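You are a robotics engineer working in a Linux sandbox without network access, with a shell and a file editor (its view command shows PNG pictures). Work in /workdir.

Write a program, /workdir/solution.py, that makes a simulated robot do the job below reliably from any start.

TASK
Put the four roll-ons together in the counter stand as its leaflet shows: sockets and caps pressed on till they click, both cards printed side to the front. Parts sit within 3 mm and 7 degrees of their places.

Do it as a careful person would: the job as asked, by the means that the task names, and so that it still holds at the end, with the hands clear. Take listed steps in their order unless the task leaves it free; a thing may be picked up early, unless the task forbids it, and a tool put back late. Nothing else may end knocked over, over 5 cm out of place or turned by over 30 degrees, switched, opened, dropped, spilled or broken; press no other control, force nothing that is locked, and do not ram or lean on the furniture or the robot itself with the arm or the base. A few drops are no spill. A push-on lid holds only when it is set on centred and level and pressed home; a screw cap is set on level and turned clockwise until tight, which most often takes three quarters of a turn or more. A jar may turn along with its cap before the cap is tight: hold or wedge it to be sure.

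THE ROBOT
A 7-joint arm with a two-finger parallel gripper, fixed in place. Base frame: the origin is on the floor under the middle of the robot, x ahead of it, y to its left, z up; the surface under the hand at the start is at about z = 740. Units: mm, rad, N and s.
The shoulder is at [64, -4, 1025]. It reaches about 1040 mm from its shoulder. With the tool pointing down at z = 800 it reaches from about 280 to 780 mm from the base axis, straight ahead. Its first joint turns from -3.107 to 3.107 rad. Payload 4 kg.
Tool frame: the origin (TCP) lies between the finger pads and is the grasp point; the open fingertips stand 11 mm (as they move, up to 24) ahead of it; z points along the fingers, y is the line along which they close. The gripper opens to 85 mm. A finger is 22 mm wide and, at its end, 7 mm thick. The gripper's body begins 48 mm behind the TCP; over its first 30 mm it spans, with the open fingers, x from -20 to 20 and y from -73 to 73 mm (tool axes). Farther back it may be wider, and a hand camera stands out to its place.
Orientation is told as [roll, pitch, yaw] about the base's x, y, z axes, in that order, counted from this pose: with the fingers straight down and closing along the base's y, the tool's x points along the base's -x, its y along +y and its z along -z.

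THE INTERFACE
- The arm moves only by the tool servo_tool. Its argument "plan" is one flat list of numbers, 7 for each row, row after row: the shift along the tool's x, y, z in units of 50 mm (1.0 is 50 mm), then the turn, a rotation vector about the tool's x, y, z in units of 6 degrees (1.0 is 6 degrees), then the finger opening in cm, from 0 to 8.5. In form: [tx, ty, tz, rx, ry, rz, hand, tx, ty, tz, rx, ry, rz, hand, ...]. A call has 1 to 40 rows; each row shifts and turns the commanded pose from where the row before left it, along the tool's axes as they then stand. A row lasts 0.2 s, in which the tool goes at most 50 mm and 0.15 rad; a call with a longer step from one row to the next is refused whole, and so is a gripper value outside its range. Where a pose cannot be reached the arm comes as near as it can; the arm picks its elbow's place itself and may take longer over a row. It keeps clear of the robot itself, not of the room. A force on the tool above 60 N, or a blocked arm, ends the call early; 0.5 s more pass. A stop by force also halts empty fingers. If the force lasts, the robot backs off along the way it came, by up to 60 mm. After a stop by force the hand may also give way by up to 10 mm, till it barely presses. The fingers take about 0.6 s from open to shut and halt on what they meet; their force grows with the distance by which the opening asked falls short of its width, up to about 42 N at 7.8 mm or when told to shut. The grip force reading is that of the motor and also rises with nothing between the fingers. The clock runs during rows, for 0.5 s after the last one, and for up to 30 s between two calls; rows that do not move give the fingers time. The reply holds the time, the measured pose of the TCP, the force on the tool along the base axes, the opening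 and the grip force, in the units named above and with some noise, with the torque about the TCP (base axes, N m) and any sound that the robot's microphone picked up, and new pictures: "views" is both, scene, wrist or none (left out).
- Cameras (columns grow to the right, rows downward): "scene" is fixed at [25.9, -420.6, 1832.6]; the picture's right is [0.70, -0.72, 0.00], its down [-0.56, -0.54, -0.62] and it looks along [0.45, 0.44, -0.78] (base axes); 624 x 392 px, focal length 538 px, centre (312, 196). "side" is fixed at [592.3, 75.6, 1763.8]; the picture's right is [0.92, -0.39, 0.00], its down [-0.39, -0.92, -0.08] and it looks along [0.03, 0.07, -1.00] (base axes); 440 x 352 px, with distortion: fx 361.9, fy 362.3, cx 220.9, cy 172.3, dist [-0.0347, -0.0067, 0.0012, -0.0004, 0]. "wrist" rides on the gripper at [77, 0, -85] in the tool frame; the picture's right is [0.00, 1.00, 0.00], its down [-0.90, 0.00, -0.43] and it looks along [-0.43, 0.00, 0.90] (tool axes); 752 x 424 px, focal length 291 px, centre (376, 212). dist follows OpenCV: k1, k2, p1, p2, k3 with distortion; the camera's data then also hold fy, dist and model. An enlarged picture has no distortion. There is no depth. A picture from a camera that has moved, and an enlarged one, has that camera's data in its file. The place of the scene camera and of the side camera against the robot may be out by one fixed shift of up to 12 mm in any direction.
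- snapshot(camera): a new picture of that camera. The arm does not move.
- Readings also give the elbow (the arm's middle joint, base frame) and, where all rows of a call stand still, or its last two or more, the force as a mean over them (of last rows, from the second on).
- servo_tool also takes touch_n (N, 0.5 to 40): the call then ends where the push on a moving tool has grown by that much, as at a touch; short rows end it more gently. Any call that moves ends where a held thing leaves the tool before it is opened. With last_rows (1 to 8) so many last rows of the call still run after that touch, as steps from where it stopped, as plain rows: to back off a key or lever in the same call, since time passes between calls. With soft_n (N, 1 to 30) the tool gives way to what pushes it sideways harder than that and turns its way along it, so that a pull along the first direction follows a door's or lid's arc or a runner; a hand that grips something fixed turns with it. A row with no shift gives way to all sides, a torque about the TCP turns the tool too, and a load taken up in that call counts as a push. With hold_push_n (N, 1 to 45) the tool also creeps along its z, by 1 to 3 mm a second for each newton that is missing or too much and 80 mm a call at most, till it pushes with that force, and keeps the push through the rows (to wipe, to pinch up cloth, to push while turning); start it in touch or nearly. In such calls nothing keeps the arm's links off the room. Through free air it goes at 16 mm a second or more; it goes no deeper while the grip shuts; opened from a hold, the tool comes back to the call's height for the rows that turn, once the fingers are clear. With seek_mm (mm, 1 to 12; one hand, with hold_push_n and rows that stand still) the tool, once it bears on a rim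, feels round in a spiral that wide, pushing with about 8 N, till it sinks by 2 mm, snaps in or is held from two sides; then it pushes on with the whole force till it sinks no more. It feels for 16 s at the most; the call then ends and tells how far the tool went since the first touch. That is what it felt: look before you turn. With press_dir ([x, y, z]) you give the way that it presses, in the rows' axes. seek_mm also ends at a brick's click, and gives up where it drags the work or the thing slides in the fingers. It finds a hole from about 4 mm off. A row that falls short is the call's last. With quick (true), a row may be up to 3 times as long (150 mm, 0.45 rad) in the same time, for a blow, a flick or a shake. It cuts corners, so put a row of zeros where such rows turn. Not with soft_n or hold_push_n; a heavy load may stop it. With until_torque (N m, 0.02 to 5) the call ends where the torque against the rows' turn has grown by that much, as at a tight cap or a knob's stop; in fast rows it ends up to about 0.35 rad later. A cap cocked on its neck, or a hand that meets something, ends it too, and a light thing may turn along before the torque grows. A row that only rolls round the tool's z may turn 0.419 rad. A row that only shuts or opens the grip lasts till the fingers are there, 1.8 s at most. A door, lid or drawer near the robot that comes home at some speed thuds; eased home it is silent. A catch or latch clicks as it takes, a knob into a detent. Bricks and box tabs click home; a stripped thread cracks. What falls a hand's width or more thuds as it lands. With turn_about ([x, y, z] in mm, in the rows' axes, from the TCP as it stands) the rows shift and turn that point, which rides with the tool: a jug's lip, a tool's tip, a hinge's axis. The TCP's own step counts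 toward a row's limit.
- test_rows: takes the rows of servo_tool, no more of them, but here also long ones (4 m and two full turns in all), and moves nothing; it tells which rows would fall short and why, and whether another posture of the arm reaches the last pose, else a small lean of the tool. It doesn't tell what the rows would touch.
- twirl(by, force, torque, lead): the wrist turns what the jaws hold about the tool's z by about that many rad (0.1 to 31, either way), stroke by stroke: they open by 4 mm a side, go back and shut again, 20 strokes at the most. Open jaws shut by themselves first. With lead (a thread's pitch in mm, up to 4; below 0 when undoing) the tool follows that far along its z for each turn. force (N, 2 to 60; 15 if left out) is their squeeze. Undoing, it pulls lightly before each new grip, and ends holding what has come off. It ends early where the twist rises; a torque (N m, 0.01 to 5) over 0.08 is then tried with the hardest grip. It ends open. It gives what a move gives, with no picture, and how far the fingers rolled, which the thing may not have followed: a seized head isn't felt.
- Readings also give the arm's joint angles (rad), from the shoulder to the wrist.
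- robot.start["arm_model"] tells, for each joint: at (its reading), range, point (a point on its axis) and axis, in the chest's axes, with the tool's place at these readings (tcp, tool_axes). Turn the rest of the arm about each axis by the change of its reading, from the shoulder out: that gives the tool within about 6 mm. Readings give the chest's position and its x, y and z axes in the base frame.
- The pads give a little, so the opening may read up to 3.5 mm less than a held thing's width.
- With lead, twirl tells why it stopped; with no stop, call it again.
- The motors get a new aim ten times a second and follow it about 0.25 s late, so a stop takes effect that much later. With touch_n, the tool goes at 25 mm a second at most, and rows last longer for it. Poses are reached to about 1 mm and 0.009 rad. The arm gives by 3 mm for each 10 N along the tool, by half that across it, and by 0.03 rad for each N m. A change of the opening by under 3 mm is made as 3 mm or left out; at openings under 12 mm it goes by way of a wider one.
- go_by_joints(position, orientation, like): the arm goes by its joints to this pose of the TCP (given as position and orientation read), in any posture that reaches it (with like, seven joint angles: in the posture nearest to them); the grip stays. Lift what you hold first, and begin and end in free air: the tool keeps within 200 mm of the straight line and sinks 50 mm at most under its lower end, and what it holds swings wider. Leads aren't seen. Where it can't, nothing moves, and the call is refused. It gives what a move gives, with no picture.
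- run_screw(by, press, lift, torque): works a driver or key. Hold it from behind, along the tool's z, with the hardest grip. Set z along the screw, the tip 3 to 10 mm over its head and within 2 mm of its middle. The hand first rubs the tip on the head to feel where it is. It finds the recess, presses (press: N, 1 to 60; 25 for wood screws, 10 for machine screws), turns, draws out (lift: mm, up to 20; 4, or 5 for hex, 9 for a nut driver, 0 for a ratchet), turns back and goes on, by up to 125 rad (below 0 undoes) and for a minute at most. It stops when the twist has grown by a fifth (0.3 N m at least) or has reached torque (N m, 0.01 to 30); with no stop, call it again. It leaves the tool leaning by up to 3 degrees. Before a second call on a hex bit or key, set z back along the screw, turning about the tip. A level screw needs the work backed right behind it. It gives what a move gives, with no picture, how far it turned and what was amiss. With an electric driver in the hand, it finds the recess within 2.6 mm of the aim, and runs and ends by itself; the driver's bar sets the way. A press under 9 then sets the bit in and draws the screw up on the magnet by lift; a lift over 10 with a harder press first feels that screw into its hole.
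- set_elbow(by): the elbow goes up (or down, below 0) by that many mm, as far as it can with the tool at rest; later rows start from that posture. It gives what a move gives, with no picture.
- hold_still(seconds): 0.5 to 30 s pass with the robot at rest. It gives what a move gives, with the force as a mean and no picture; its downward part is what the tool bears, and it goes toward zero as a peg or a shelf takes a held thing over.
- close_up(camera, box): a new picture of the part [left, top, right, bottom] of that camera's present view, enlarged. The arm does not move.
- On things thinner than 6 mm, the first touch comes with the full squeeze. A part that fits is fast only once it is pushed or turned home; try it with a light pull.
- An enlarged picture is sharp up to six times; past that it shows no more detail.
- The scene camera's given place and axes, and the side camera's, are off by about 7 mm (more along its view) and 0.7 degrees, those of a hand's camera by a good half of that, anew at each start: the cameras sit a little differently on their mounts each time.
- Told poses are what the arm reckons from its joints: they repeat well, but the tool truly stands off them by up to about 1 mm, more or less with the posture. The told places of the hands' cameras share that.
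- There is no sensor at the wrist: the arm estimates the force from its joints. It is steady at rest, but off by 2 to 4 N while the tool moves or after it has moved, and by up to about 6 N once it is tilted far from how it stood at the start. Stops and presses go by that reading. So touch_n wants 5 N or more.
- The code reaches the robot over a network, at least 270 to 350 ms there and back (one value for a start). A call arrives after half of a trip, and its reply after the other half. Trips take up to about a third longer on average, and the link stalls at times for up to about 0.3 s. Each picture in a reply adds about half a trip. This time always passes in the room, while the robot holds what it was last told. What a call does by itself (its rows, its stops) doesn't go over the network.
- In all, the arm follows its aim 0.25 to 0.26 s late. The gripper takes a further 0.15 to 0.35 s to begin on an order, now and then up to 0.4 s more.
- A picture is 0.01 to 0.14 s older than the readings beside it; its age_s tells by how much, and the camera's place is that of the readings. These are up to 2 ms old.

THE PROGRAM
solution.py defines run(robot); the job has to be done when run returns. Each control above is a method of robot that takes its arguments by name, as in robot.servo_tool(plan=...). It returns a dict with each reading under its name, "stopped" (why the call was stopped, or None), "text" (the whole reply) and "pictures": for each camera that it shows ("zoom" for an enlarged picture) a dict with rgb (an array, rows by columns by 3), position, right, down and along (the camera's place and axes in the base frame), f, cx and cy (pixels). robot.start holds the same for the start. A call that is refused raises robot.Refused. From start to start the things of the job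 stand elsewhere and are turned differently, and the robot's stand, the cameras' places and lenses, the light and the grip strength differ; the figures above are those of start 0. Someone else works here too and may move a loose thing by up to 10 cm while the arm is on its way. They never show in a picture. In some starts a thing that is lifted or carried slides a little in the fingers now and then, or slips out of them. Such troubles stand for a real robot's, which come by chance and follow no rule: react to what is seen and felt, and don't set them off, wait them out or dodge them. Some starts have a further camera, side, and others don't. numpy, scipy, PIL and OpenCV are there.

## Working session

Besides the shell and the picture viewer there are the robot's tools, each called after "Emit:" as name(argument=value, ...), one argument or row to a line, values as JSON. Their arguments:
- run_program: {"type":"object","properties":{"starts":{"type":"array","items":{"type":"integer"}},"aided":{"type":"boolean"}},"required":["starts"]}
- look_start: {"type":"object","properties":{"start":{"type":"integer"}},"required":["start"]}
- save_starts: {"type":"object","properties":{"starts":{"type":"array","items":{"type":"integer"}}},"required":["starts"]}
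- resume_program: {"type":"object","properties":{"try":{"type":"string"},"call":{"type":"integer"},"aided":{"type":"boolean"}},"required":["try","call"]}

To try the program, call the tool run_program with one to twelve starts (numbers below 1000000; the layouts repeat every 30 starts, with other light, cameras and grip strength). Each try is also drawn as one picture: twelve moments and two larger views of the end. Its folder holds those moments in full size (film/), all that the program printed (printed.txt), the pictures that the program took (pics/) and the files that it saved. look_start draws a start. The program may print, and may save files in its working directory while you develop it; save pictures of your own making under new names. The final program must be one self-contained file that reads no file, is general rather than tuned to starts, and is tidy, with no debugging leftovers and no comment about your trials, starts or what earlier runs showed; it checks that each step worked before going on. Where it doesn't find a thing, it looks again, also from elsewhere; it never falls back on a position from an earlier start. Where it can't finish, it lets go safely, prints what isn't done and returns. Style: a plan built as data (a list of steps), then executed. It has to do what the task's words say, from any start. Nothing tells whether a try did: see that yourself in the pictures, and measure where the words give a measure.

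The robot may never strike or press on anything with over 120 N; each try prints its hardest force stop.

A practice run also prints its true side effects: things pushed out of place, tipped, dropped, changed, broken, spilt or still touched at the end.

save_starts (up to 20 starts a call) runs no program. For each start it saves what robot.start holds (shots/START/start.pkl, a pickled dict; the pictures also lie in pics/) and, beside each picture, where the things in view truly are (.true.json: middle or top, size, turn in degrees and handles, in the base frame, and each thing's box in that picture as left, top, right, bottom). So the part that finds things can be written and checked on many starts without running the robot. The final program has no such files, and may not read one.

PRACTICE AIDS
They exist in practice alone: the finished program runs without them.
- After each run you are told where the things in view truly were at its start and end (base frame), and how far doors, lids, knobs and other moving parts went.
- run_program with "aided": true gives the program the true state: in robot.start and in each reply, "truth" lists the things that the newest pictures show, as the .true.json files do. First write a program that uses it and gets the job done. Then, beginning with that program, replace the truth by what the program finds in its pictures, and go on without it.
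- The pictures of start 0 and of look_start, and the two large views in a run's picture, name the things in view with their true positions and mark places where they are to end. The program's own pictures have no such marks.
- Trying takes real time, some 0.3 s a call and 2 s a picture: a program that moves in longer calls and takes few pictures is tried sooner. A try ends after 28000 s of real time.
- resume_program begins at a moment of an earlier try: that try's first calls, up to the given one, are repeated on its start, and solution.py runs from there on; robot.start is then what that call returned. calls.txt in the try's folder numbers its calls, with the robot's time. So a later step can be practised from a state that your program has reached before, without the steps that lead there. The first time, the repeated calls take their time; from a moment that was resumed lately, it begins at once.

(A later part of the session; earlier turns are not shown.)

```bash
cd /workdir; wc -l dev/src/*; cat dev/mk.sh; cat dev/dbg.py
```

```text
  186 dev/src/10_geometry.py
  175 dev/src/20_shapes.py
  204 dev/src/30_vision.py
   23 dev/src/40_calibrate.py
  234 dev/src/50_detect.py
  127 dev/src/60_arm.py
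  118 dev/src/65_plan.py
  421 dev/src/70_job.py
 1488 total
#!/bin/bash
cd /workdir/dev; (for f in src/*.py "$@"; do cat $f; echo; echo; done) > ../solution.py
# development harness
import pickle, os, time, traceback
np.set_printoptions(suppress=True, precision=1, linewidth=250)
_LOG=open('notes.txt','w'); _R=[None]
def note(*a): print('%4d'%(_R[0].n if _R[0] else 0),*a,file=_LOG,flush=True)
class Tap:
    def __init__(s, robot): s.r=robot; s.start=robot.start; s.Refused=robot.Refused; s.log=[]; s.n=0; s.truth=[]
    def __getattr__(s, name):
        def call(**kw):
            r=getattr(s.r,name)(**kw); s.n+=1
            s.log.append((name,kw,{k:v for k,v in r.items() if k not in('pictures',)}))
            if 'truth' in r: s.truth=r['truth']
            odd={k:v for k,v in r.items() if 'stopped' not in k and k not in("joints allow a turn about the tool's z of",'mean force','text','t','position','orientation','ft_force','moment','width','finger_force','joint angles','elbow','chest position','chest axes','pictures','arm_model','truth')}
            if r.get('stopped') and 'changed by as much' not in r['stopped']: odd['stopped']=r['stopped']
            for k in('hardest press of base, trunk or arm so far','stops so far'): odd.pop(k,0)
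            if odd and odd!={'heard':'snap'} and name in('servo_tool','hold_still','go_by_joints'): note('   !!',r['t'],r['position'],r['width'],odd)
            return r
        return call
_run=run
def run(robot):
    tap=_R[0]=Tap(robot); t0=time.time()
    try: _run(tap)
    except Exception as e:
        note(traceback.format_exc()); print('EXC',repr(e))
    finally:
        note('end, real',round(time.time()-t0),'cpu',round(time.process_time())); pickle.dump(tap.log,open('calls.pkl','wb'))
```

```bash
cd /workdir/dev/src; cat 10_geometry.py 20_shapes.py
```

```text
import itertools
from collections import namedtuple
from contextlib import suppress
from functools import cached_property, lru_cache, partial

import cv2
import numpy as np
from scipy import ndimage
from scipy.spatial.transform import Rotation


# ---------------------------------------------------------------- frames (4 x 4, mm and rad)

X, Y, Z = np.eye(3)


def frame(position=(0, 0, 0), turn=(0, 0, 0)):
    """The frame at a position, turned by a rotation vector or matrix."""
    T = np.eye(4)
    turn = np.asarray(turn, float)
    T[:3, :3] = turn if turn.ndim == 2 else cv2.Rodrigues(turn)[0]
    T[:3, 3] = position
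    return T


def inverse(T):
    return frame(-T[:3, 3] @ T[:3, :3], T[:3, :3].T)


def apply(T, points):
    return np.asarray(points, float) @ T[:3, :3].T + T[:3, 3]


def shifted(T, by):
    return frame(by) @ T


def turn_of(T):
    return Rotation.from_matrix(T[:3, :3]).as_rotvec()


def heading(T):
    return np.arctan2(T[1, 0], T[0, 0])


def tilt_of(T):
    return np.arccos(np.clip(T[2, 2], -1, 1))


def wrap(angle):
    return (angle + np.pi) % (2 * np.pi) - np.pi


def length(v):
    return np.sqrt(np.sum(np.square(v), axis=-1))


def unit(v):
    return v / np.maximum(length(v), 1e-9)[..., None]


def direction(angle):
    return np.stack([np.cos(angle), np.sin(angle), np.zeros_like(angle)], axis=-1)


# ---------------------------------------------------------------- solids and their edges
# An edge sample is a row: point, tangent, the way across the edge, and the hue that falls
# off in that way (all zeros where any change of colour will do).

PLAIN = np.zeros(3)
GREEN = np.array([-1.0, 1.0, 0.0])
RED = np.array([1.0, -1.0, 0.0])
WHITE = np.array([-0.5, 0.0, 0.7])
YELLOW = np.array([0.25, 0.25, -0.5])
BRIGHT = np.array([0.2, 0.2, 0.2])


def samples(points, tangent, across, hue):
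    return np.hstack([np.broadcast_to(a, points.shape) for a in (points, tangent, across, hue)])


def segment(a, b, across, hue=PLAIN, step=4.0):
    a, b = np.asarray(a, float), np.asarray(b, float)
    n = max(2, int(length(b - a) / step))
    points = a + (b - a) * ((np.arange(n) + 0.5) / n)[:, None]
    return samples(points, unit(b - a), across, hue)


def ring(centre, radius, hue=PLAIN, across=None, step=2.0):
    out = direction(np.linspace(0, 2 * np.pi, max(12, int(2 * np.pi * radius / step)), False))
    return samples(np.asarray(centre) + radius * out, np.cross(Z, out),
                   out if across is None else across, hue)


def carried(edges, T):
    turned = (edges[:, :9].reshape(-1, 3, 3) @ T[:3, :3].T).reshape(-1, 9)
    return np.hstack([turned[:, :3] + T[:3, 3], turned[:, 3:], edges[:, 9:]])


def clip_rays(start, way, low, high):
    """The stretch of start + t * way, 0 < t < 1, that lies between the bounds."""
    way = np.where(np.abs(way) < 1e-9, 1e-9, way)
    a, b = (low - start) / way, (high - start) / way
    return np.maximum(np.minimum(a, b).max(1), 0), np.minimum(np.maximum(a, b).min(1), 1)


class Box:
    def __init__(self, xs, ys, zs):
        self.low, self.high = np.sort(np.array([xs, ys, zs], float), axis=1).T

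    def distance(self, points):
        q = np.maximum(self.low - points, points - self.high)
        return length(np.maximum(q, 0)) + np.minimum(q.max(-1), 0)

    def hides(self, points, eye, margin):
        enter, leave = clip_rays(points, eye - points, self.low - margin, self.high + margin)
        return enter < leave

    def surface(self, step):
        axes = [np.linspace(a, b, 1 + int(np.ceil((b - a) / step)))
                for a, b in zip(self.low, self.high)]
        grid = np.stack(np.meshgrid(*axes), -1).reshape(-1, 3)
        return grid[self.distance(grid) > -1e-6]

    def edges(self, eye, hue, creases=False, step=4.0):
        """The outline as seen from the eye, and with creases the edges inside it."""
        found, bounds = [], {-1: self.low, 1: self.high}
        for (i, j), si, sj in itertools.product(((0, 1), (1, 2), (2, 0)), (-1, 1), (-1, 1)):
            facing = sum(int(s * (eye[k] - bounds[s][k]) > 0) for k, s in ((i, si), (j, sj)))
            if facing == 1 or (facing == 2 and creases):
                ends, across = np.array([self.low, self.high]), np.zeros(3)
                ends[:, i], ends[:, j], across[i], across[j] = bounds[si][i], bounds[sj][j], si, sj
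                found.append(segment(*ends, across, hue if facing == 1 else PLAIN, step))
        return np.vstack(found)


class Round:
    """A convex solid turned about z from a profile of (radius, height), foot first."""

    def __init__(self, profile, at=(0, 0, 0)):
        self.profile, self.at = np.array(profile, float), np.array(at, float)
        self.radius, self.low, self.high = self.profile[:, 0].max(), profile[0][1], profile[-1][1]

    def distance(self, points):
        p = points - self.at
        q = np.stack([length(p[..., :2]) - self.radius,
                      np.maximum(self.low - p[..., 2], p[..., 2] - self.high)], -1)
        return length(np.maximum(q, 0)) + np.minimum(q.max(-1), 0)

    def hides(self, points, eye, margin):
        start, way = points - self.at, eye - points
        enter, leave = clip_rays(start[:, 2:], way[:, 2:], self.low - margin, self.high + margin)
        t = -np.sum(start[:, :2] * way[:, :2], 1) / np.maximum(np.sum(way[:, :2] ** 2, 1), 1e-9)
        nearest = start + np.clip(t, enter, leave)[:, None] * way
        return (enter < leave) & (length(nearest[:, :2]) < self.radius + margin)

    def surface(self, step):
        return np.vstack([ring(self.at + z * Z, self.radius, step=step)[:, :3] for z in
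                          np.linspace(self.low, self.high, 2 + int((self.high - self.low) / step))])

    def edges(self, eye, hue, ends=(True, True), step=2.0):
        """The outline as seen from the eye; ends tells whether foot and top count."""
        eye, found = eye - self.at, []
        rise = unit(np.diff(self.profile, axis=0))
        normals = np.vstack([[0, -1], rise[:, ::-1] * [1, -1], [0, 1]])
        for k, (r, z) in enumerate(self.profile):
            if (k == 0 and not ends[0]) or (k == len(rise) and not ends[1]):
                continue
            rim = ring(z * Z, r, hue, step=step)
            below, above = (n[0] * rim[:, 6:9] + n[1] * Z for n in normals[k:k + 2])
            rim[:, 6:9] = below + above
            sight = eye - rim[:, :3]
            found.append(rim[np.sum(below * sight, 1) * np.sum(above * sight, 1) < 0])
        for (r0, z0), (r1, z1), (nr, nz) in zip(self.profile, self.profile[1:], normals[1:]):
            cosine = (nr * r0 + nz * (z0 - eye[2])) / max(nr * length(eye[:2]), 1e-9)
            if abs(cosine) < 1:
                for out in direction(np.arctan2(eye[1], eye[0]) + np.arccos(cosine) * np.array([-1, 1])):
                    found.append(segment(r0 * out + z0 * Z, r1 * out + z1 * Z, nr * out + nz * Z, hue, step))
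        found = np.vstack(found + [np.zeros((0, 12))])
        found[:, :3] += self.at
        return found


def near_side(rim, eye):
    """The samples of a ring round the z axis that lie on the wall facing the eye."""
    return rim[np.sum(unit(rim[:, :3] * [1, 1, 0]) * unit(eye - rim[:, :3]), 1) > 0.2]
# ---------------------------------------------------------------- the parts

class Shape:
    """A part's form in its own frame: the origin under its middle, z up.

    It is searched for by its paint, which fills its outline (half length, half width) at a level.
    """
    solids = screens = ()
    turned = flat = False

    @cached_property
    def surface(self):
        return np.vstack([solid.surface(10) for solid in self.solids])


class Stand(Shape):
    """x runs along the row of wells and y to the back."""
    name, paint, level, outline, count = 'stand', 'wood', 16, (128, 56), 1
    deck, height = 16.0, 32.0
    screens = (Box((-127.2, 127.2), (-55.5, 55.5), (3, deck)), Box((-128, 128), (34, 56), (deck, 32)),
               Box((-45, 45), (-56, -36), (deck, 26)))
    pegs = tuple(Round([(4, 16), (4, 25), (2, 28)], (x, 0, 0)) for x in (-114, 114))
    solids = screens + pegs

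    def edges(self, eye):
        found = [self.screens[0].edges(eye, RED)] + [p.edges(eye, PLAIN, (False, False)) for p in self.pegs]
        for block, half in zip(self.screens[1:], (90.5, 30.75)):
            top, y = block.high[2], (block.low[1] + block.high[1]) / 2
            edges = block.edges(eye, PLAIN, True)
            found.append(edges[edges[:, 2] > top - 0.01])
            found += [segment((s * half, y - 1.5, top - 1.2), (s * half, y + 1.5, top - 1.2), s * X, -BRIGHT, 0.5)
                      for s in (-1, 1)]
        return np.vstack(found)


class Deck(Stand):
    """The stand's bare outline against the table, which no other edge can be taken for."""

    def edges(self, eye):
        return np.vstack([block.edges(eye, RED) for block in self.screens])


class Plate(Shape):
    name, paint, level, outline, count = 'plate', 'green', 10, (126, 27), 1
    wells, height = (-81, -27, 27, 81), 16.0
    solids = screens = (Box((-125.6, 125.6), (-26.7, 26.7), (2, height)),)

    def edges(self, eye):
        holes = [(x, 19.15) for x in self.wells] + [(-114, 4.3), (114, 4.3)]
        return np.vstack([self.solids[0].edges(eye, GREEN)] + [ring((x, 0, self.height), r, -GREEN) for x, r in holes])


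class Bottle(Shape):
    name, paint, level, outline, count = 'bottle', 'dark', 56, (15, 15), 4
    turned, height, radius = True, 64.0, 18.6
    label, neck = Round([(radius, 18.8), (radius, 46.8)]), Round([(15, 57), (15, 63.6)])
    solids = (Round([(radius, 0), (radius, 52)]), Round([(15, 52), (15, height)]))

    def edges(self, eye):
        bands = [near_side(ring(z * Z, self.radius, hue, way * Z, 1.5), eye)
                 for z, hue, way in ((18.8, GREEN, -1), (22.8, BRIGHT, -1), (42.8, BRIGHT, 1), (46.8, GREEN, 1))]
        return np.vstack(bands + [self.label.edges(eye, PLAIN, (False, False)), ring(63.9 * Z, 13.5, -BRIGHT),
                                  self.neck.edges(eye, -BRIGHT, (False, True))])


class Socket(Shape):
    name, paint, level, outline, count = 'socket', 'white', 13, (14, 14), 4
    turned, height, radius = True, 20.0, 15.35
    cup = Round([(13.6, 5.6), (radius, 8), (radius, 18.2), (14.42, height)])
    solids = (cup, Round([(13, 0), (13, 6)]))

    def edges(self, eye):
        return np.vstack([self.cup.edges(eye, WHITE, (False, False), 1.5), ring(self.height * Z, 14.42, BRIGHT, step=1.5),
                          ring(self.height * Z, 13.32, -BRIGHT, step=1.5)])


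class Ball(Shape):
    name, paint, level, outline, count = 'ball', 'white', 14, (12, 12), 4
    turned, height, radius = True, 25.0, 12.5
    solids = (Round([(radius, 0), (radius, height)]),)

    def edges(self, eye):
        middle = self.radius * Z
        away, w = length(eye - middle), unit(eye - middle)
        u = unit(np.cross(w, X + 0.1 * Y))
        outline = ring(self.radius ** 2 / away * Z, self.radius * np.sqrt(1 - (self.radius / away) ** 2), WHITE, step=1.0)
        return carried(outline, frame(middle, np.array([u, np.cross(w, u), w]).T))


class Cap(Shape):
    name, paint, level, outline, count = 'cap', 'orange', 20, (18, 18), 4
    turned, height, radius = True, 39.5, 18.2
    solids = (Round([(radius, 0.6), (radius, 35.3), (17.33, height)]),)

    def edges(self, eye):
        return np.vstack([self.solids[0].edges(eye, RED, step=1.5), near_side(ring(self.height * Z, 17.33, step=1.5), eye)])


class Card(Shape):
    """Upright, x along its foot and the print facing -y."""
    count, flat = 1, True

    def __init__(self, name, paint, hue, half, height):
        self.name, self.paint, self.hue, self.half, self.height = name, paint, hue, half, height
        self.level, self.outline = 19 + height / 2, (half, 3)
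        self.solids = (Box((-half, half), (-1.4, 1.4), (0, height)),)

    def edges(self, eye):
        """The outline; the short edges across the card count more, as they alone place it when seen edge on."""
        edges = self.solids[0].edges(eye, self.hue, True, self.half / 30)
        return np.repeat(edges, np.where(edges[:, 4] != 0, 3, edges[:, 9:].any(1)), axis=0)


class Racked(Shape):
    """A card whose foot is hidden in the card rack."""
    screens = (Box((-300, 300), (-10, 10), (-8, 23)),)

    def __init__(self, card):
        self.edges = card.edges


class Pads(Shape):
    """The pads of the open fingers, in the tool's frame."""
    lines = (((11, 49.3, -23), (11, 49.3, 4), Y, PLAIN), ((11, 44.2, -23), (11, 44.2, 4), Y, -BRIGHT),
             ((-11, 42.7, -23), (-11, 42.7, 2), -Y, -BRIGHT), ((-4, 42.7, 11), (4, 42.7, 11), -Y, -BRIGHT),
             ((9, 45, 10.35), (9, 49, 10.35), Z, PLAIN), ((11, 45, -26.5), (11, 49, -26.5), Z, -BRIGHT))

    def edges(self, eye):
        return np.vstack([segment(a * flip, b * flip, across * flip, hue, 0.8)
                          for flip in np.array([(1, 1, 1), (1, -1, 1)]) for a, b, across, hue in self.lines])


STAND, PLATE, BOTTLE, SOCKET, BALL, CAP = Stand(), Plate(), Bottle(), Socket(), Ball(), Cap()
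HEADER, TICKET = Card('header card', 'green', GREEN, 90, 125), Card('ticket', 'yellow', YELLOW, 30, 40)


# ---------------------------------------------------------------- the hand

def knuckle(opening):
    """Where a finger's link meets the finger, as the tool's y and z."""
    return np.array([opening / 2 + 7.5, np.sqrt(57.5 ** 2 - (opening / 2 - 5.7) ** 2) - 77.5])


def fingertip(opening):
    return knuckle(opening)[1] + 44.5


def finger_solids(opening):
    """The fingers and their links as (solid, pose) pairs in the tool's frame."""
    gap, joint, tip = opening / 2, knuckle(opening), fingertip(opening)
    swing = 0.8 * (1 - opening / 85)
    crank = np.array([30.6, -83.5]) + 31.7 * direction(swing - 0.12)[:2]
    heel = joint + (18, -6.5)
    found = []
    for side in (np.eye(4), frame(turn=np.pi * Z)):
        for solid in (Box((-11, 11), (gap, gap + 7.5), (tip - 38, tip)),
                      Box((-8, 8), (gap + 7.5, gap + 14), (tip - 38, tip - 10))):
            found.append((solid, side))
        for a, b, half in (((13.2, -77.5), joint, 19), (joint, heel, 14), (heel, crank, 14), ((30.6, -83.5), crank, 14)):
            way = np.subtract(b, a)
            found.append((Box((-half, half), (-4, length(way) + 4), (-6.5, 6.5)),
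                          side @ frame((0, *a), np.arctan2(way[1], way[0]) * X)))
    return found + [(Box((-15, 15), (-26, 26), (-102, -52)), np.eye(4))]


# The gripper's body, the wrist, the camera with its stalk, and the housings on both sides.
HAND_BODY = np.vstack([solid.surface(13) for solid in (
    Round([(39, -255), (39, -102)]), Round([(66, -350), (66, -255)]), Box((62, 101), (-18, 18), (-119, -80)),
    Box((36, 62), (-8, 8), (-128, -100)), Box((34, 79), (-47, 47), (-167, -136)), Box((-55, -30), (-19, 19), (-124, -82)))])


@lru_cache(None)
def hand_points(opening):
    """Points all over the hand, in the tool's frame."""
    return np.vstack([apply(pose, solid.surface(13)) for solid, pose in finger_solids(opening)] + [HAND_BODY])
```

```bash
cd /workdir/dev/src; cat 30_vision.py
```

```text
# ---------------------------------------------------------------- pictures

CAMERA_IN_TOOL = frame((76.9, 0, -84.1), np.array([[0, 1, 0], [-0.9027, 0, -0.4303], [-0.4303, 0, 0.9027]]).T)


class Camera:
    """What is learnt about a camera: how it truly sits, and how the table looks to it."""

    def __init__(self):
        self.mount = np.eye(4)
        self.table_colour = np.array([180.0, 150.0, 105.0])


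def table_colour(rgb):
    """The commonest light tan in a picture."""
    pixels = rgb[::3, ::3].reshape(-1, 3).astype(float)
    pixels = pixels[pixels.min(1) > 40]
    tints = np.log(pixels[:, [0, 2]] / pixels[:, 1:2])
    tint = np.array([0.19, -0.35])
    for width in (0.2, 0.12, 0.08, 0.05, 0.05):
        near = length((tints - tint) * [1.5, 1]) < width
        tint = np.median(tints[near], axis=0) if near.any() else tint
    return np.median(pixels[near], axis=0)


def sort_colours(colours):
    """A mask for each paint that occurs on the table."""
    light = colours.mean(2) + 0.02
    red = (colours[..., 0] - colours[..., 1]) / light
    blue = (colours[..., 2] - colours[..., :2].mean(2)) / light
    table = (np.abs(red) < 0.1) & (np.abs(blue) < 0.14) & (light > 0.3)
    light = light / (np.median(light[table]) if table.mean() > 0.05 else 1)
    warm = (red > 0.17) & (red > -0.4 * blue)
    orange = warm & (light > 0.35) & (light + red - blue > 1.45)
    return {'table': table,
            'white': (blue > 0.17) & (np.abs(red + 0.1) < 0.1) & (light > 0.6),
            'orange': orange,
            'wood': warm & (light > 0.15) & ~orange,
            'green': (red < -0.3) & (blue < 0.5) & (light > 0.15),
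            'yellow': (blue < -0.5) & (red > -0.15) & ~warm & (light > 0.35),
            'dark': (light < 0.36) & (red > -0.25)}


class View:
    """One picture, with colours scaled so that the table is grey."""

    def __init__(self, picture, camera, opening=None):
        axes = np.array([picture['right'], picture['down'], picture['along']]).T
        self.told = frame(picture['position'], Rotation.from_matrix(axes).as_matrix())
        self.camera, self.rgb, self.f = camera, picture['rgb'], picture['f']
        self.centre = np.array([picture['cx'], picture['cy']]) - 0.5
        self.size = np.array(self.rgb.shape[1::-1])
        self.tool = self.told @ inverse(CAMERA_IN_TOOL)
        self.hand = [] if opening is None else [(s, self.tool @ T) for s, T in finger_solids(opening)]

    @property
    def pose(self):
        return self.told @ self.camera.mount

    @cached_property
    def colours(self):
        return cv2.GaussianBlur((self.rgb / self.camera.table_colour).astype(np.float32), (0, 0), 0.6)

    @cached_property
    def free(self):
        """1 where the fingers do not block the view."""
        mask = np.ones(self.rgb.shape[:2], np.float32)
        for solid, pose in self.hand:
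            corners = self.project(apply(pose, solid.surface(100)))
            cv2.fillConvexPoly(mask, cv2.convexHull(np.clip(corners, -1e4, 1e4).astype(np.int32)), 0)
        return cv2.erode(mask, np.ones((9, 9)))

    @cached_property
    def paints(self):
        return {name: mask * self.free for name, mask in sort_colours(self.colours).items()}

    def pixels(self, local):
        return self.centre + self.f * local[..., :2] / np.maximum(local[..., 2:], 1e-3)

    def project(self, points):
        return self.pixels(apply(inverse(self.pose), points))

    def shows(self, pixels, border=0):
        return np.all((pixels >= border) & (pixels <= self.size - 1 - border), axis=-1)

    def rays(self, pixels):
        flat = (pixels - self.centre) / self.f
        return np.concatenate([flat, np.ones(flat.shape[:-1] + (1,))], -1) @ self.pose[:3, :3].T

    def on_level(self, pixels, z):
        rays, eye = self.rays(pixels), self.pose[:3, 3]
        return eye + rays * ((z - eye[2]) / np.minimum(rays[..., 2], -1e-3))[..., None]


def read(image, pixels, outside=0):
    at = np.clip(pixels, -1e4, 1e4).astype(np.float32)
    return cv2.remap(image, at[..., 0], at[..., 1], cv2.INTER_LINEAR, borderValue=outside)


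def hidden(points, eye, solids, margin):
    """Which points lie behind one of the (solid, pose) pairs."""
    out = np.zeros(len(points), bool)
    for solid, pose in solids:
        back = inverse(pose)
        out |= solid.hides(apply(back, points), apply(back, eye), margin)
    return out


# ---------------------------------------------------------------- fitting shapes to edges

Sighting = namedtuple('Sighting', 'view camera shape pose blockers')
Match = namedtuple('Match', 'points normals targets scale weight')


def match_edges(sighting, reach):
    """Looks across each visible model edge, up to reach mm, for its edge in the picture."""
    view, camera, shape, pose, blockers = sighting
    eye = apply(inverse(pose), camera[:3, 3])
    edges = shape.edges(eye)
    lifted = edges[:, :3] + 4 * unit(eye - edges[:, :3])
    seen = ~hidden(lifted, eye, [(s, np.eye(4)) for s in shape.screens], -0.3)
    seen &= ~hidden(apply(pose, lifted), camera[:3, 3], blockers, 0.6)
    local = inverse(camera) @ pose
    seen &= view.shows(view.pixels(apply(local, edges[:, :3])), 4)
    points, tangent, across, hue = np.split(edges[seen], 4, axis=1)
    if not len(points):
        return Match(points, np.zeros((0, 2)), np.zeros((0, 2)), np.zeros(0), np.zeros(0))
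    at, ahead, beside = (view.pixels(apply(local, points + 0.2 * d)) for d in (0, tangent, across))
    along = unit(ahead - at)
    normals = along[:, ::-1] * [1, -1]
    normals *= np.where(np.sum(normals * (beside - at), 1) < 0, -1, 1)[:, None]
    scale = view.f / apply(local, points)[:, 2]
    span = max(reach * np.median(scale), 2.0)
    step = max(0.5, span / 16)
    offsets = step * np.arange(-int(span / step) - 4, int(span / step) + 5)
    lines = at[:, None] + offsets[:, None] * normals[:, None]
    colours = view.colours
    profile = sum(read(colours, lines + k * along[:, None]) for k in (-1.5, 0, 1.5)) / 3
    fall = -4 * ndimage.gaussian_filter1d(profile, 1.3, axis=1, order=1)
    strength = np.where(hue.any(1)[:, None], np.sum(fall * hue[:, None], 2), 0.4 * length(fall))
    strength /= np.sqrt(np.maximum(profile.mean((1, 2)), 0.2))[:, None]
    left, mid, right = strength[:, 2:-4], strength[:, 3:-3], strength[:, 4:-2]
    peak = (mid >= left) & (mid > right) & (mid > 0.025) & view.shows(lines[:, 3:-3], 2)
    best = np.argmax(peak * np.sqrt(np.abs(mid)) / (1 + (offsets[3:-3] / span) ** 2), axis=1)
    left, mid, right, peak = (a[np.arange(len(best)), best] for a in (left, mid, right, peak))
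    offset = offsets[3:-3][best] + step * 0.5 * (right - left) / np.maximum(2 * mid - left - right, 1e-6)
    return Match(points, normals, at + (peak * offset)[:, None] * normals, scale, peak * np.clip(mid / 0.1, 0, 1))


def misses(sighting, match):
    """How far, in mm, the model's edges are from those found in the picture."""
    at = sighting.view.pixels(apply(inverse(sighting.camera) @ sighting.pose, match.points))
    return np.sum((at - match.targets) * match.normals, 1) / match.scale


def align(sightings, spread, reaches, start=0):
    """Finds the numbers x, each about as large as its spread, with which sightings(x) fit.

    Returns x and, for each sighting, how many edge samples fit and how many were in view.
    """
    spread = np.asarray(spread, float)
    x, free = start + np.zeros(len(spread)), np.flatnonzero(spread)
    for reach in reaches:
        matches = [match_edges(s, reach) for s in sightings(x)]
        weight = np.concatenate([m.weight for m in matches])
        noise = np.maximum(reach / 4, 0.3 / np.concatenate([m.scale for m in matches]))

        def errors(x):
            return np.concatenate([misses(s, m) for s, m in zip(sightings(x), matches)]) / noise

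        now = errors(x)
        slope = np.array([errors(x + 0.01 * spread * (np.arange(len(x)) == k)) - now for k in free]).T / 0.01
        move = np.zeros(len(free))
        for _ in range(8):
            trust = 0.25 * weight / (1 + (now + slope @ move) ** 2)
            move = -np.linalg.solve((slope.T * trust) @ slope + np.eye(len(free)),
                                    (slope.T * trust) @ now + x[free] / spread[free])
        x[free] += move * spread[free]
    counts = [(np.sum((m.weight > 0) & (np.abs(misses(s, m)) < np.maximum(reach / 2, 0.8 / m.scale))), len(m.weight))
              for s, m in zip(sightings(x), matches)]
    return x, np.array(counts)


Fit = namedtuple('Fit', 'pose share seen')
SLIDE = (10, 10, 0, 0, 0, 0)
SLIDE_AND_TURN = (10, 10, 0, 0, 0, 0.2)


def fit(shape, pose, views, spread, reaches=(5, 3, 1.5, 0.8), blockers=(), about=None):
    """Moves a shape until its edges fit the views, along and about its own axes or the given ones."""
    about = pose if about is None else about
    rest = inverse(about) @ pose

    def sightings(x):
        moved = about @ frame(x[:3], x[3:]) @ rest
        return [Sighting(v, v.pose, shape, moved, v.hand + list(blockers)) for v in views]

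    x, counts = align(sightings, spread, reaches)
    good, seen = counts.sum(0)
    return Fit(sightings(x)[0].pose, good / max(seen, 1), seen)


def best_of(fits):
    return max(fits, key=lambda f: f.share)
```

```bash
cd /workdir/dev/src; cat 40_calibrate.py 50_detect.py
```

```text
def calibrate(camera, place, views):
    """Finds how the hand camera sits, from the finger pads and the stand seen from all round.

    Returns the fit of the stand, whose place is given roughly and either way round.
    """
    def sightings(x, shape=None, stand=None):
        mount = camera.mount @ frame(x[:3], x[3:6])
        found = [Sighting(v, v.told @ mount, Pads(), v.tool, []) for v in views[:3]]
        return found + [Sighting(v, v.told @ frame(sway) @ mount, shape, stand @ frame(x[6:9], x[9] * Z), v.hand)
                        for v, sway in zip(views, x[10:].reshape(-1, 3))]

    x, _ = align(sightings, [4] * 3 + [0.004] * 3, (8, 5, 3, 2, 1, 0.5))
    camera.mount = camera.mount @ frame(x[:3], x[3:6])
    spread, results = [2] * 3 + [0.01] * 3 + [8, 8, 2, 0.1] + [0.4] * 3 * len(views), []
    for stand in (place, place @ frame(turn=np.pi * Z)):
        x, _ = align(lambda x: sightings(x, Deck(), stand), spread, (16, 12, 8, 5, 3))
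        x, counts = align(lambda x: sightings(x, STAND, stand), spread, (3, 2, 1.5, 1, 0.6), x)
        good, seen = counts[3:].sum(0)
        results.append((Fit(stand @ frame(x[6:9], x[9] * Z), good / max(seen, 1), seen), frame(x[:3], x[3:6])))
        note('calibrate', round(good / seen, 2), seen)
    found, correction = max(results, key=lambda r: r[0].share)
    camera.mount = camera.mount @ correction
    return found
# ---------------------------------------------------------------- finding things on the table

CELL, RACK_HEIGHT, UNSEEN = 4.0, 31.0, 320.0
GRID = np.stack(np.meshgrid(np.arange(120, 1120, CELL), np.arange(-720, 720, CELL), [0.0], indexing='ij'), -1)[:, :, 0]


def evidence(views, paint, z, excuse):
    """For each cell of the grid at height z, the share of the views in which it has the paint.

    A view in which something else is in the way is excused by that much.
    """
    painted = seen = 0
    for view in views:
        pixels = view.project(GRID + z * Z)
        found, bare, free = (read(mask, pixels) for mask in (view.paints[paint], view.paints['table'], view.free))
        painted, seen = painted + found, seen + excuse * (found + bare) + (1 - excuse) * free
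    return painted / np.maximum(seen, 1.3)


@lru_cache(None)
def stencil(outline, turned, angle):
    """Weights that reward paint within an outline and penalise paint just outside it."""
    size = int((length(np.array(outline)) + 24) / CELL)
    offsets = CELL * np.moveaxis(np.mgrid[-size:size + 1, -size:size + 1, :1], 0, -1)[:, :, 0]
    local = np.abs(apply(frame(turn=-angle * Z), offsets))[..., :2]
    outside = length(local) - outline[0] if turned else (local - outline).max(-1)
    inner, outer = outside < 0, (outside > 8) & (outside < 20)
    return (inner / inner.sum() - outer / outer.sum()).astype(np.float32)


def candidates(shape, views, level, wanted=1.0):
    """The likeliest places of a shape by its paint, as (score, pose); wanted weighs the cells."""
    paint = evidence(views, shape.paint, level + shape.level, 0.6 * shape.turned)
    angles = [0.0] if shape.turned else np.radians(np.arange(0, 180, 4))
    scores = np.array([cv2.filter2D(paint, -1, stencil(shape.outline, shape.turned, a)) for a in angles])
    best, found = wanted * scores.max(0), []
    while best.max() > 0.2 and len(found) < 7 * shape.count - 2:
        cell = np.unravel_index(best.argmax(), best.shape)
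        found.append((best[cell], frame(GRID[cell] + level * Z, angles[scores[:, cell[0], cell[1]].argmax()] * Z)))
        best[length(GRID - GRID[cell]) < max(24, shape.outline[0] / 2)] = 0
    return found


class Thing:
    def __init__(self, shape, pose):
        self.shape, self.pose = shape, pose

    @property
    def solids(self):
        return [(solid, self.pose) for solid in self.shape.solids]

    @property
    def middle(self):
        return apply(self.pose, self.shape.height / 2 * Z)

    @property
    def size(self):
        return length(np.array([*self.shape.outline, self.shape.height / 2]))

    def distance(self, points):
        local = apply(inverse(self.pose), points)
        return np.min([solid.distance(local) for solid in self.shape.solids], axis=0)


def showing(shape, place, views):
    """The views in which nothing stands in front of a round part at this place."""
    points = apply(place, ring(shape.level * Z, 0.6 * shape.outline[0])[:, :3])
    return [v for v in views if read(v.paints[shape.paint] + v.paints['table'], v.project(points)[None]).mean() > 0.4]


def identify(shape, place, views, blockers):
    """The best fit of a shape that stands upright near a place that its paint suggests."""
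    if shape.flat:
        starts = [fit(Racked(shape), place @ frame((x, 0, 8)), views, (20, 20, 0, 0.03, 0, 0.3),
                      shape.half / np.array([3, 4.5, 7, 11])).pose for x in (0, -shape.half / 3, shape.half / 3)]
        return best_of(fit(Racked(shape), s, views, (5, 5, 0, 0.03, 0, 0.1), (5, 3, 1.5), blockers) for s in starts)
    if shape.turned:
        views = showing(shape, place, views) or views
    spread = (10, 10, 5 * (shape is BALL), 0, 0, 0.2 * (not shape.turned))
    return fit(shape, place, views, spread, (8, 5, 3, 1.5), blockers)


def print_side(card, views, blockers):
    """Above 0 where the print is on the side that the card's pose has it, below 0 where it is not."""
    shape, votes = card.shape, 0
    face = np.stack(np.meshgrid(np.linspace(4 - shape.half, shape.half - 4, 100), 0, np.linspace(25, shape.height - 3, 40)), -1)
    for view in views:
        eye = view.pose[:3, 3]
        facing = -unit(eye - card.middle) @ card.pose[:3, 1]
        points = apply(card.pose, face.reshape(-1, 3) - 1.4 * np.sign(facing) * Y)
        pixels = view.project(points)[None]
        seen = (read(view.free, pixels)[0] > 0.9) & ~hidden(points, eye, blockers, 2)
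        if abs(facing) > 0.25 and seen.mean() > 0.25:
            tints = unit(read(view.colours, pixels)[0][seen])
            printed = np.mean(length(tints - np.median(tints, axis=0)) > 0.12)
            note('print', round(facing, 2), round(seen.mean(), 2), round(printed, 3))
            votes += facing * (1 if printed > 0.025 else -1)
    return votes


def crowding(gaps, wish, softness):
    """The cost of the gaps that each pose leaves, where wish mm would be comfortable."""
    return (np.maximum(wish - gaps.min(1), 0) / softness) ** 2


class Bench:
    """What is known of the table: its edges, the parts, and how high anything else may stand."""
    cells, sides = GRID[::2, ::2], np.array([Y, X, -Y])

    def __init__(self):
        self.level, self.loose, self.built = 740.0, [], {}
        self.extents, self.clutter = [], np.full(self.cells.shape[:2], UNSEEN)

    def things(self, *without):
        return [t for t in self.loose + list(self.built.values()) if t not in without]

    def blockers(self, *without):
        return [solid for thing in self.things(*without) for solid in thing.solids]

    def count(self, shape):
        return sum(thing.shape is shape for thing in self.things())

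    def carve(self, view):
        """Wherever the table shows, nothing stands in the line of sight."""
        patches = ndimage.label(cv2.erode(cv2.medianBlur(view.paints['table'], 3), np.ones((5, 5))))[0]
        areas = np.bincount(patches.ravel(), patches.ravel() > 0)
        table = (areas > max(areas.max() / 5, 4000))[patches].astype(np.float32)
        for z in np.arange(0, min(UNSEEN, view.pose[2, 3] - self.level - 50), 10):
            free = read(table, view.project(self.cells + (self.level + z) * Z)) > 0.5
            self.clutter[free] = np.minimum(self.clutter[free], z)
        bare = view.on_level(np.argwhere(table)[:, ::-1], self.level)
        self.extents.append((bare[length(bare - view.pose[:3, 3]) < 650] @ self.sides.T).max(0, initial=0))
        for thing in self.things():
            berth, height = (50, RACK_HEIGHT) if thing.shape.flat and thing in self.loose else (16, 0)
            near = thing.distance(self.cells + thing.middle[2] * Z) < berth
            self.clutter[near] = np.minimum(self.clutter[near], height)
        self.edges = np.array([np.percentile(e[e > e.max() - 40], 70) for e in np.transpose(self.extents)])
        vars(self).pop('room', None)

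    @property
    def top(self):
        """Which cells of the fine grid are on the table."""
        return (self.from_walls(GRID) > 10) & (GRID[..., 0] > self.cells[self.clutter == 0, 0].min() + 20)

    @property
    def middle(self):
        return np.array([480, (self.edges[0] - 400) / 2, self.level])

    def from_walls(self, points):
        """The distance from the walls that may rise just behind the table's edges."""
        return (self.edges + 8 - points @ self.sides.T).min(-1)

    @cached_property
    def room(self):
        """The distance to the clutter from each point of a grid over the table; negative within it."""
        heights = np.where(self.clutter < UNSEEN, self.clutter, np.inf)
        solid = np.where(self.from_walls(self.cells) < 25, 0, heights)[..., None] > 2 * CELL * np.arange(60) + CELL
        return 2 * CELL * np.where(solid, 0.5 - ndimage.distance_transform_edt(solid),
                                   ndimage.distance_transform_edt(~solid) - 0.5)

    def from_clutter(self, points):
        cells = np.moveaxis((points - self.cells[0, 0] - self.level * Z) / (2 * CELL), -1, 0)
        return ndimage.map_coordinates(self.room, cells, order=1, mode='nearest')

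    def risk(self, poses, points, without=()):
        """For each pose, how badly the points carried by it crowd what is on the table."""
        points = np.array([apply(pose, points) for pose in poses])
        risk = crowding(self.from_clutter(points), 14, 6)
        firm = [(points[..., 2] - self.level, 7, 2), (self.from_walls(points), 14, 4)]
        for thing in self.things(*without):
            near = length(points - thing.middle) < thing.size + 25
            if near.any():
                firm.append((np.full(near.shape, np.inf), 14, 4))
                firm[-1][0][near] = thing.distance(points[near])
        return risk + sum(crowding(gaps, *ease) + 1000 * (gaps.min(1) < 1) for gaps, *ease in firm)

    def openness(self, target, eye):
        """1 where nothing stands between a spot and the eye, less otherwise."""
        line = np.linspace(target + 45 * unit(eye - target), eye, 30)
        others = [solid for t in self.things() if t.distance(target) > 5 for solid in t.solids]
        blocked = self.from_clutter(line).min() < 0 or hidden(target[None], eye, others, 5)[0]
        return 0.2 if blocked else 1

    def free_spots(self, *without):
        """The two handy places on the table that have most room round them."""
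        spots = self.middle + np.mgrid[-100:161:20, -240:241:20, :1].reshape(3, -1).T
        around = spots[:, None] + ring(10 * Z, 40, step=20)[:, :3]
        room = np.min([self.from_clutter(around).min(1) + 40] + [t.distance(spots) for t in self.things(*without)], axis=0)
        first = spots[room.argmax()]
        return first, spots[(room * (length(spots - first) > 80)).argmax()]

    def move_stand(self, pose):
        move = pose @ inverse(self.built['stand'].pose)
        for thing in self.built.values():
            thing.pose = move @ thing.pose

    def follow_stand(self, views):
        """Finds the stand again, with all that is built on it."""
        stand = self.built['stand']
        load = [(solid, inverse(stand.pose) @ t.pose) for t in self.built.values() if t is not stand for solid in t.shape.solids]
        places = [p @ frame(turn=a * Z) for _, p in candidates(STAND, views, self.level) for a in (0, np.pi)]
        starts = [stand.pose] + [fit(Deck(), p, views, SLIDE_AND_TURN, (16, 10, 6, 3)).pose for p in places]
        found = best_of(fit(STAND, s, views, SLIDE_AND_TURN, (3, 1.5, 0.8), [(solid, s @ T) for solid, T in load]) for s in starts)
        note('follow', round(found.share, 2), found.seen, (inverse(stand.pose) @ found.pose)[:2, 3])
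        if found.share > 0.6:
            self.move_stand(found.pose)

    def take_stock(self, shapes, views):
        """Replaces what is known of the clutter and of these loose parts by what the views show."""
        self.search(shapes, views)
        self.extents, self.clutter[:] = [], UNSEEN
        for view in views:
            self.carve(view)
        note('stock', len(self.loose), self.edges, sorted((t.shape.name[:2], *t.pose[:2, 3].round().astype(int).tolist()) for t in self.loose))

    def strays(self, shape, views, near):
        return []

    def search(self, shapes, views):
        """Finds the loose parts of these shapes that stand upright, the large and plain ones first."""
        self.loose = [t for t in self.loose if t.shape not in shapes]
        for paint in ('green', 'yellow', 'dark', 'orange', 'white'):
            found = []
            for shape in [s for s in shapes if s.paint == paint and self.count(s) < s.count]:
                for score, place in candidates(shape, views, self.level, self.top):
                    best = identify(shape, place, views, self.blockers())
                    if best.share > 0.45 and best.seen > 40:
                        found.append((score * best.share * min(best.seen, 200) ** 0.5, Thing(shape, best.pose)))
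            for score, thing in sorted(found, key=lambda f: -f[0]):
                spot = thing.middle * [1, 1, 0] + (self.level + 12) * Z
                if self.count(thing.shape) < thing.shape.count and all(t.distance(spot) > 5 for t in self.things()):
                    self.loose.append(thing)
                    thing.score = score  # note
                elif all(t.distance(spot) > 5 for t in self.things()): note('   spare', thing.shape.name, spot, round(score, 1))
```

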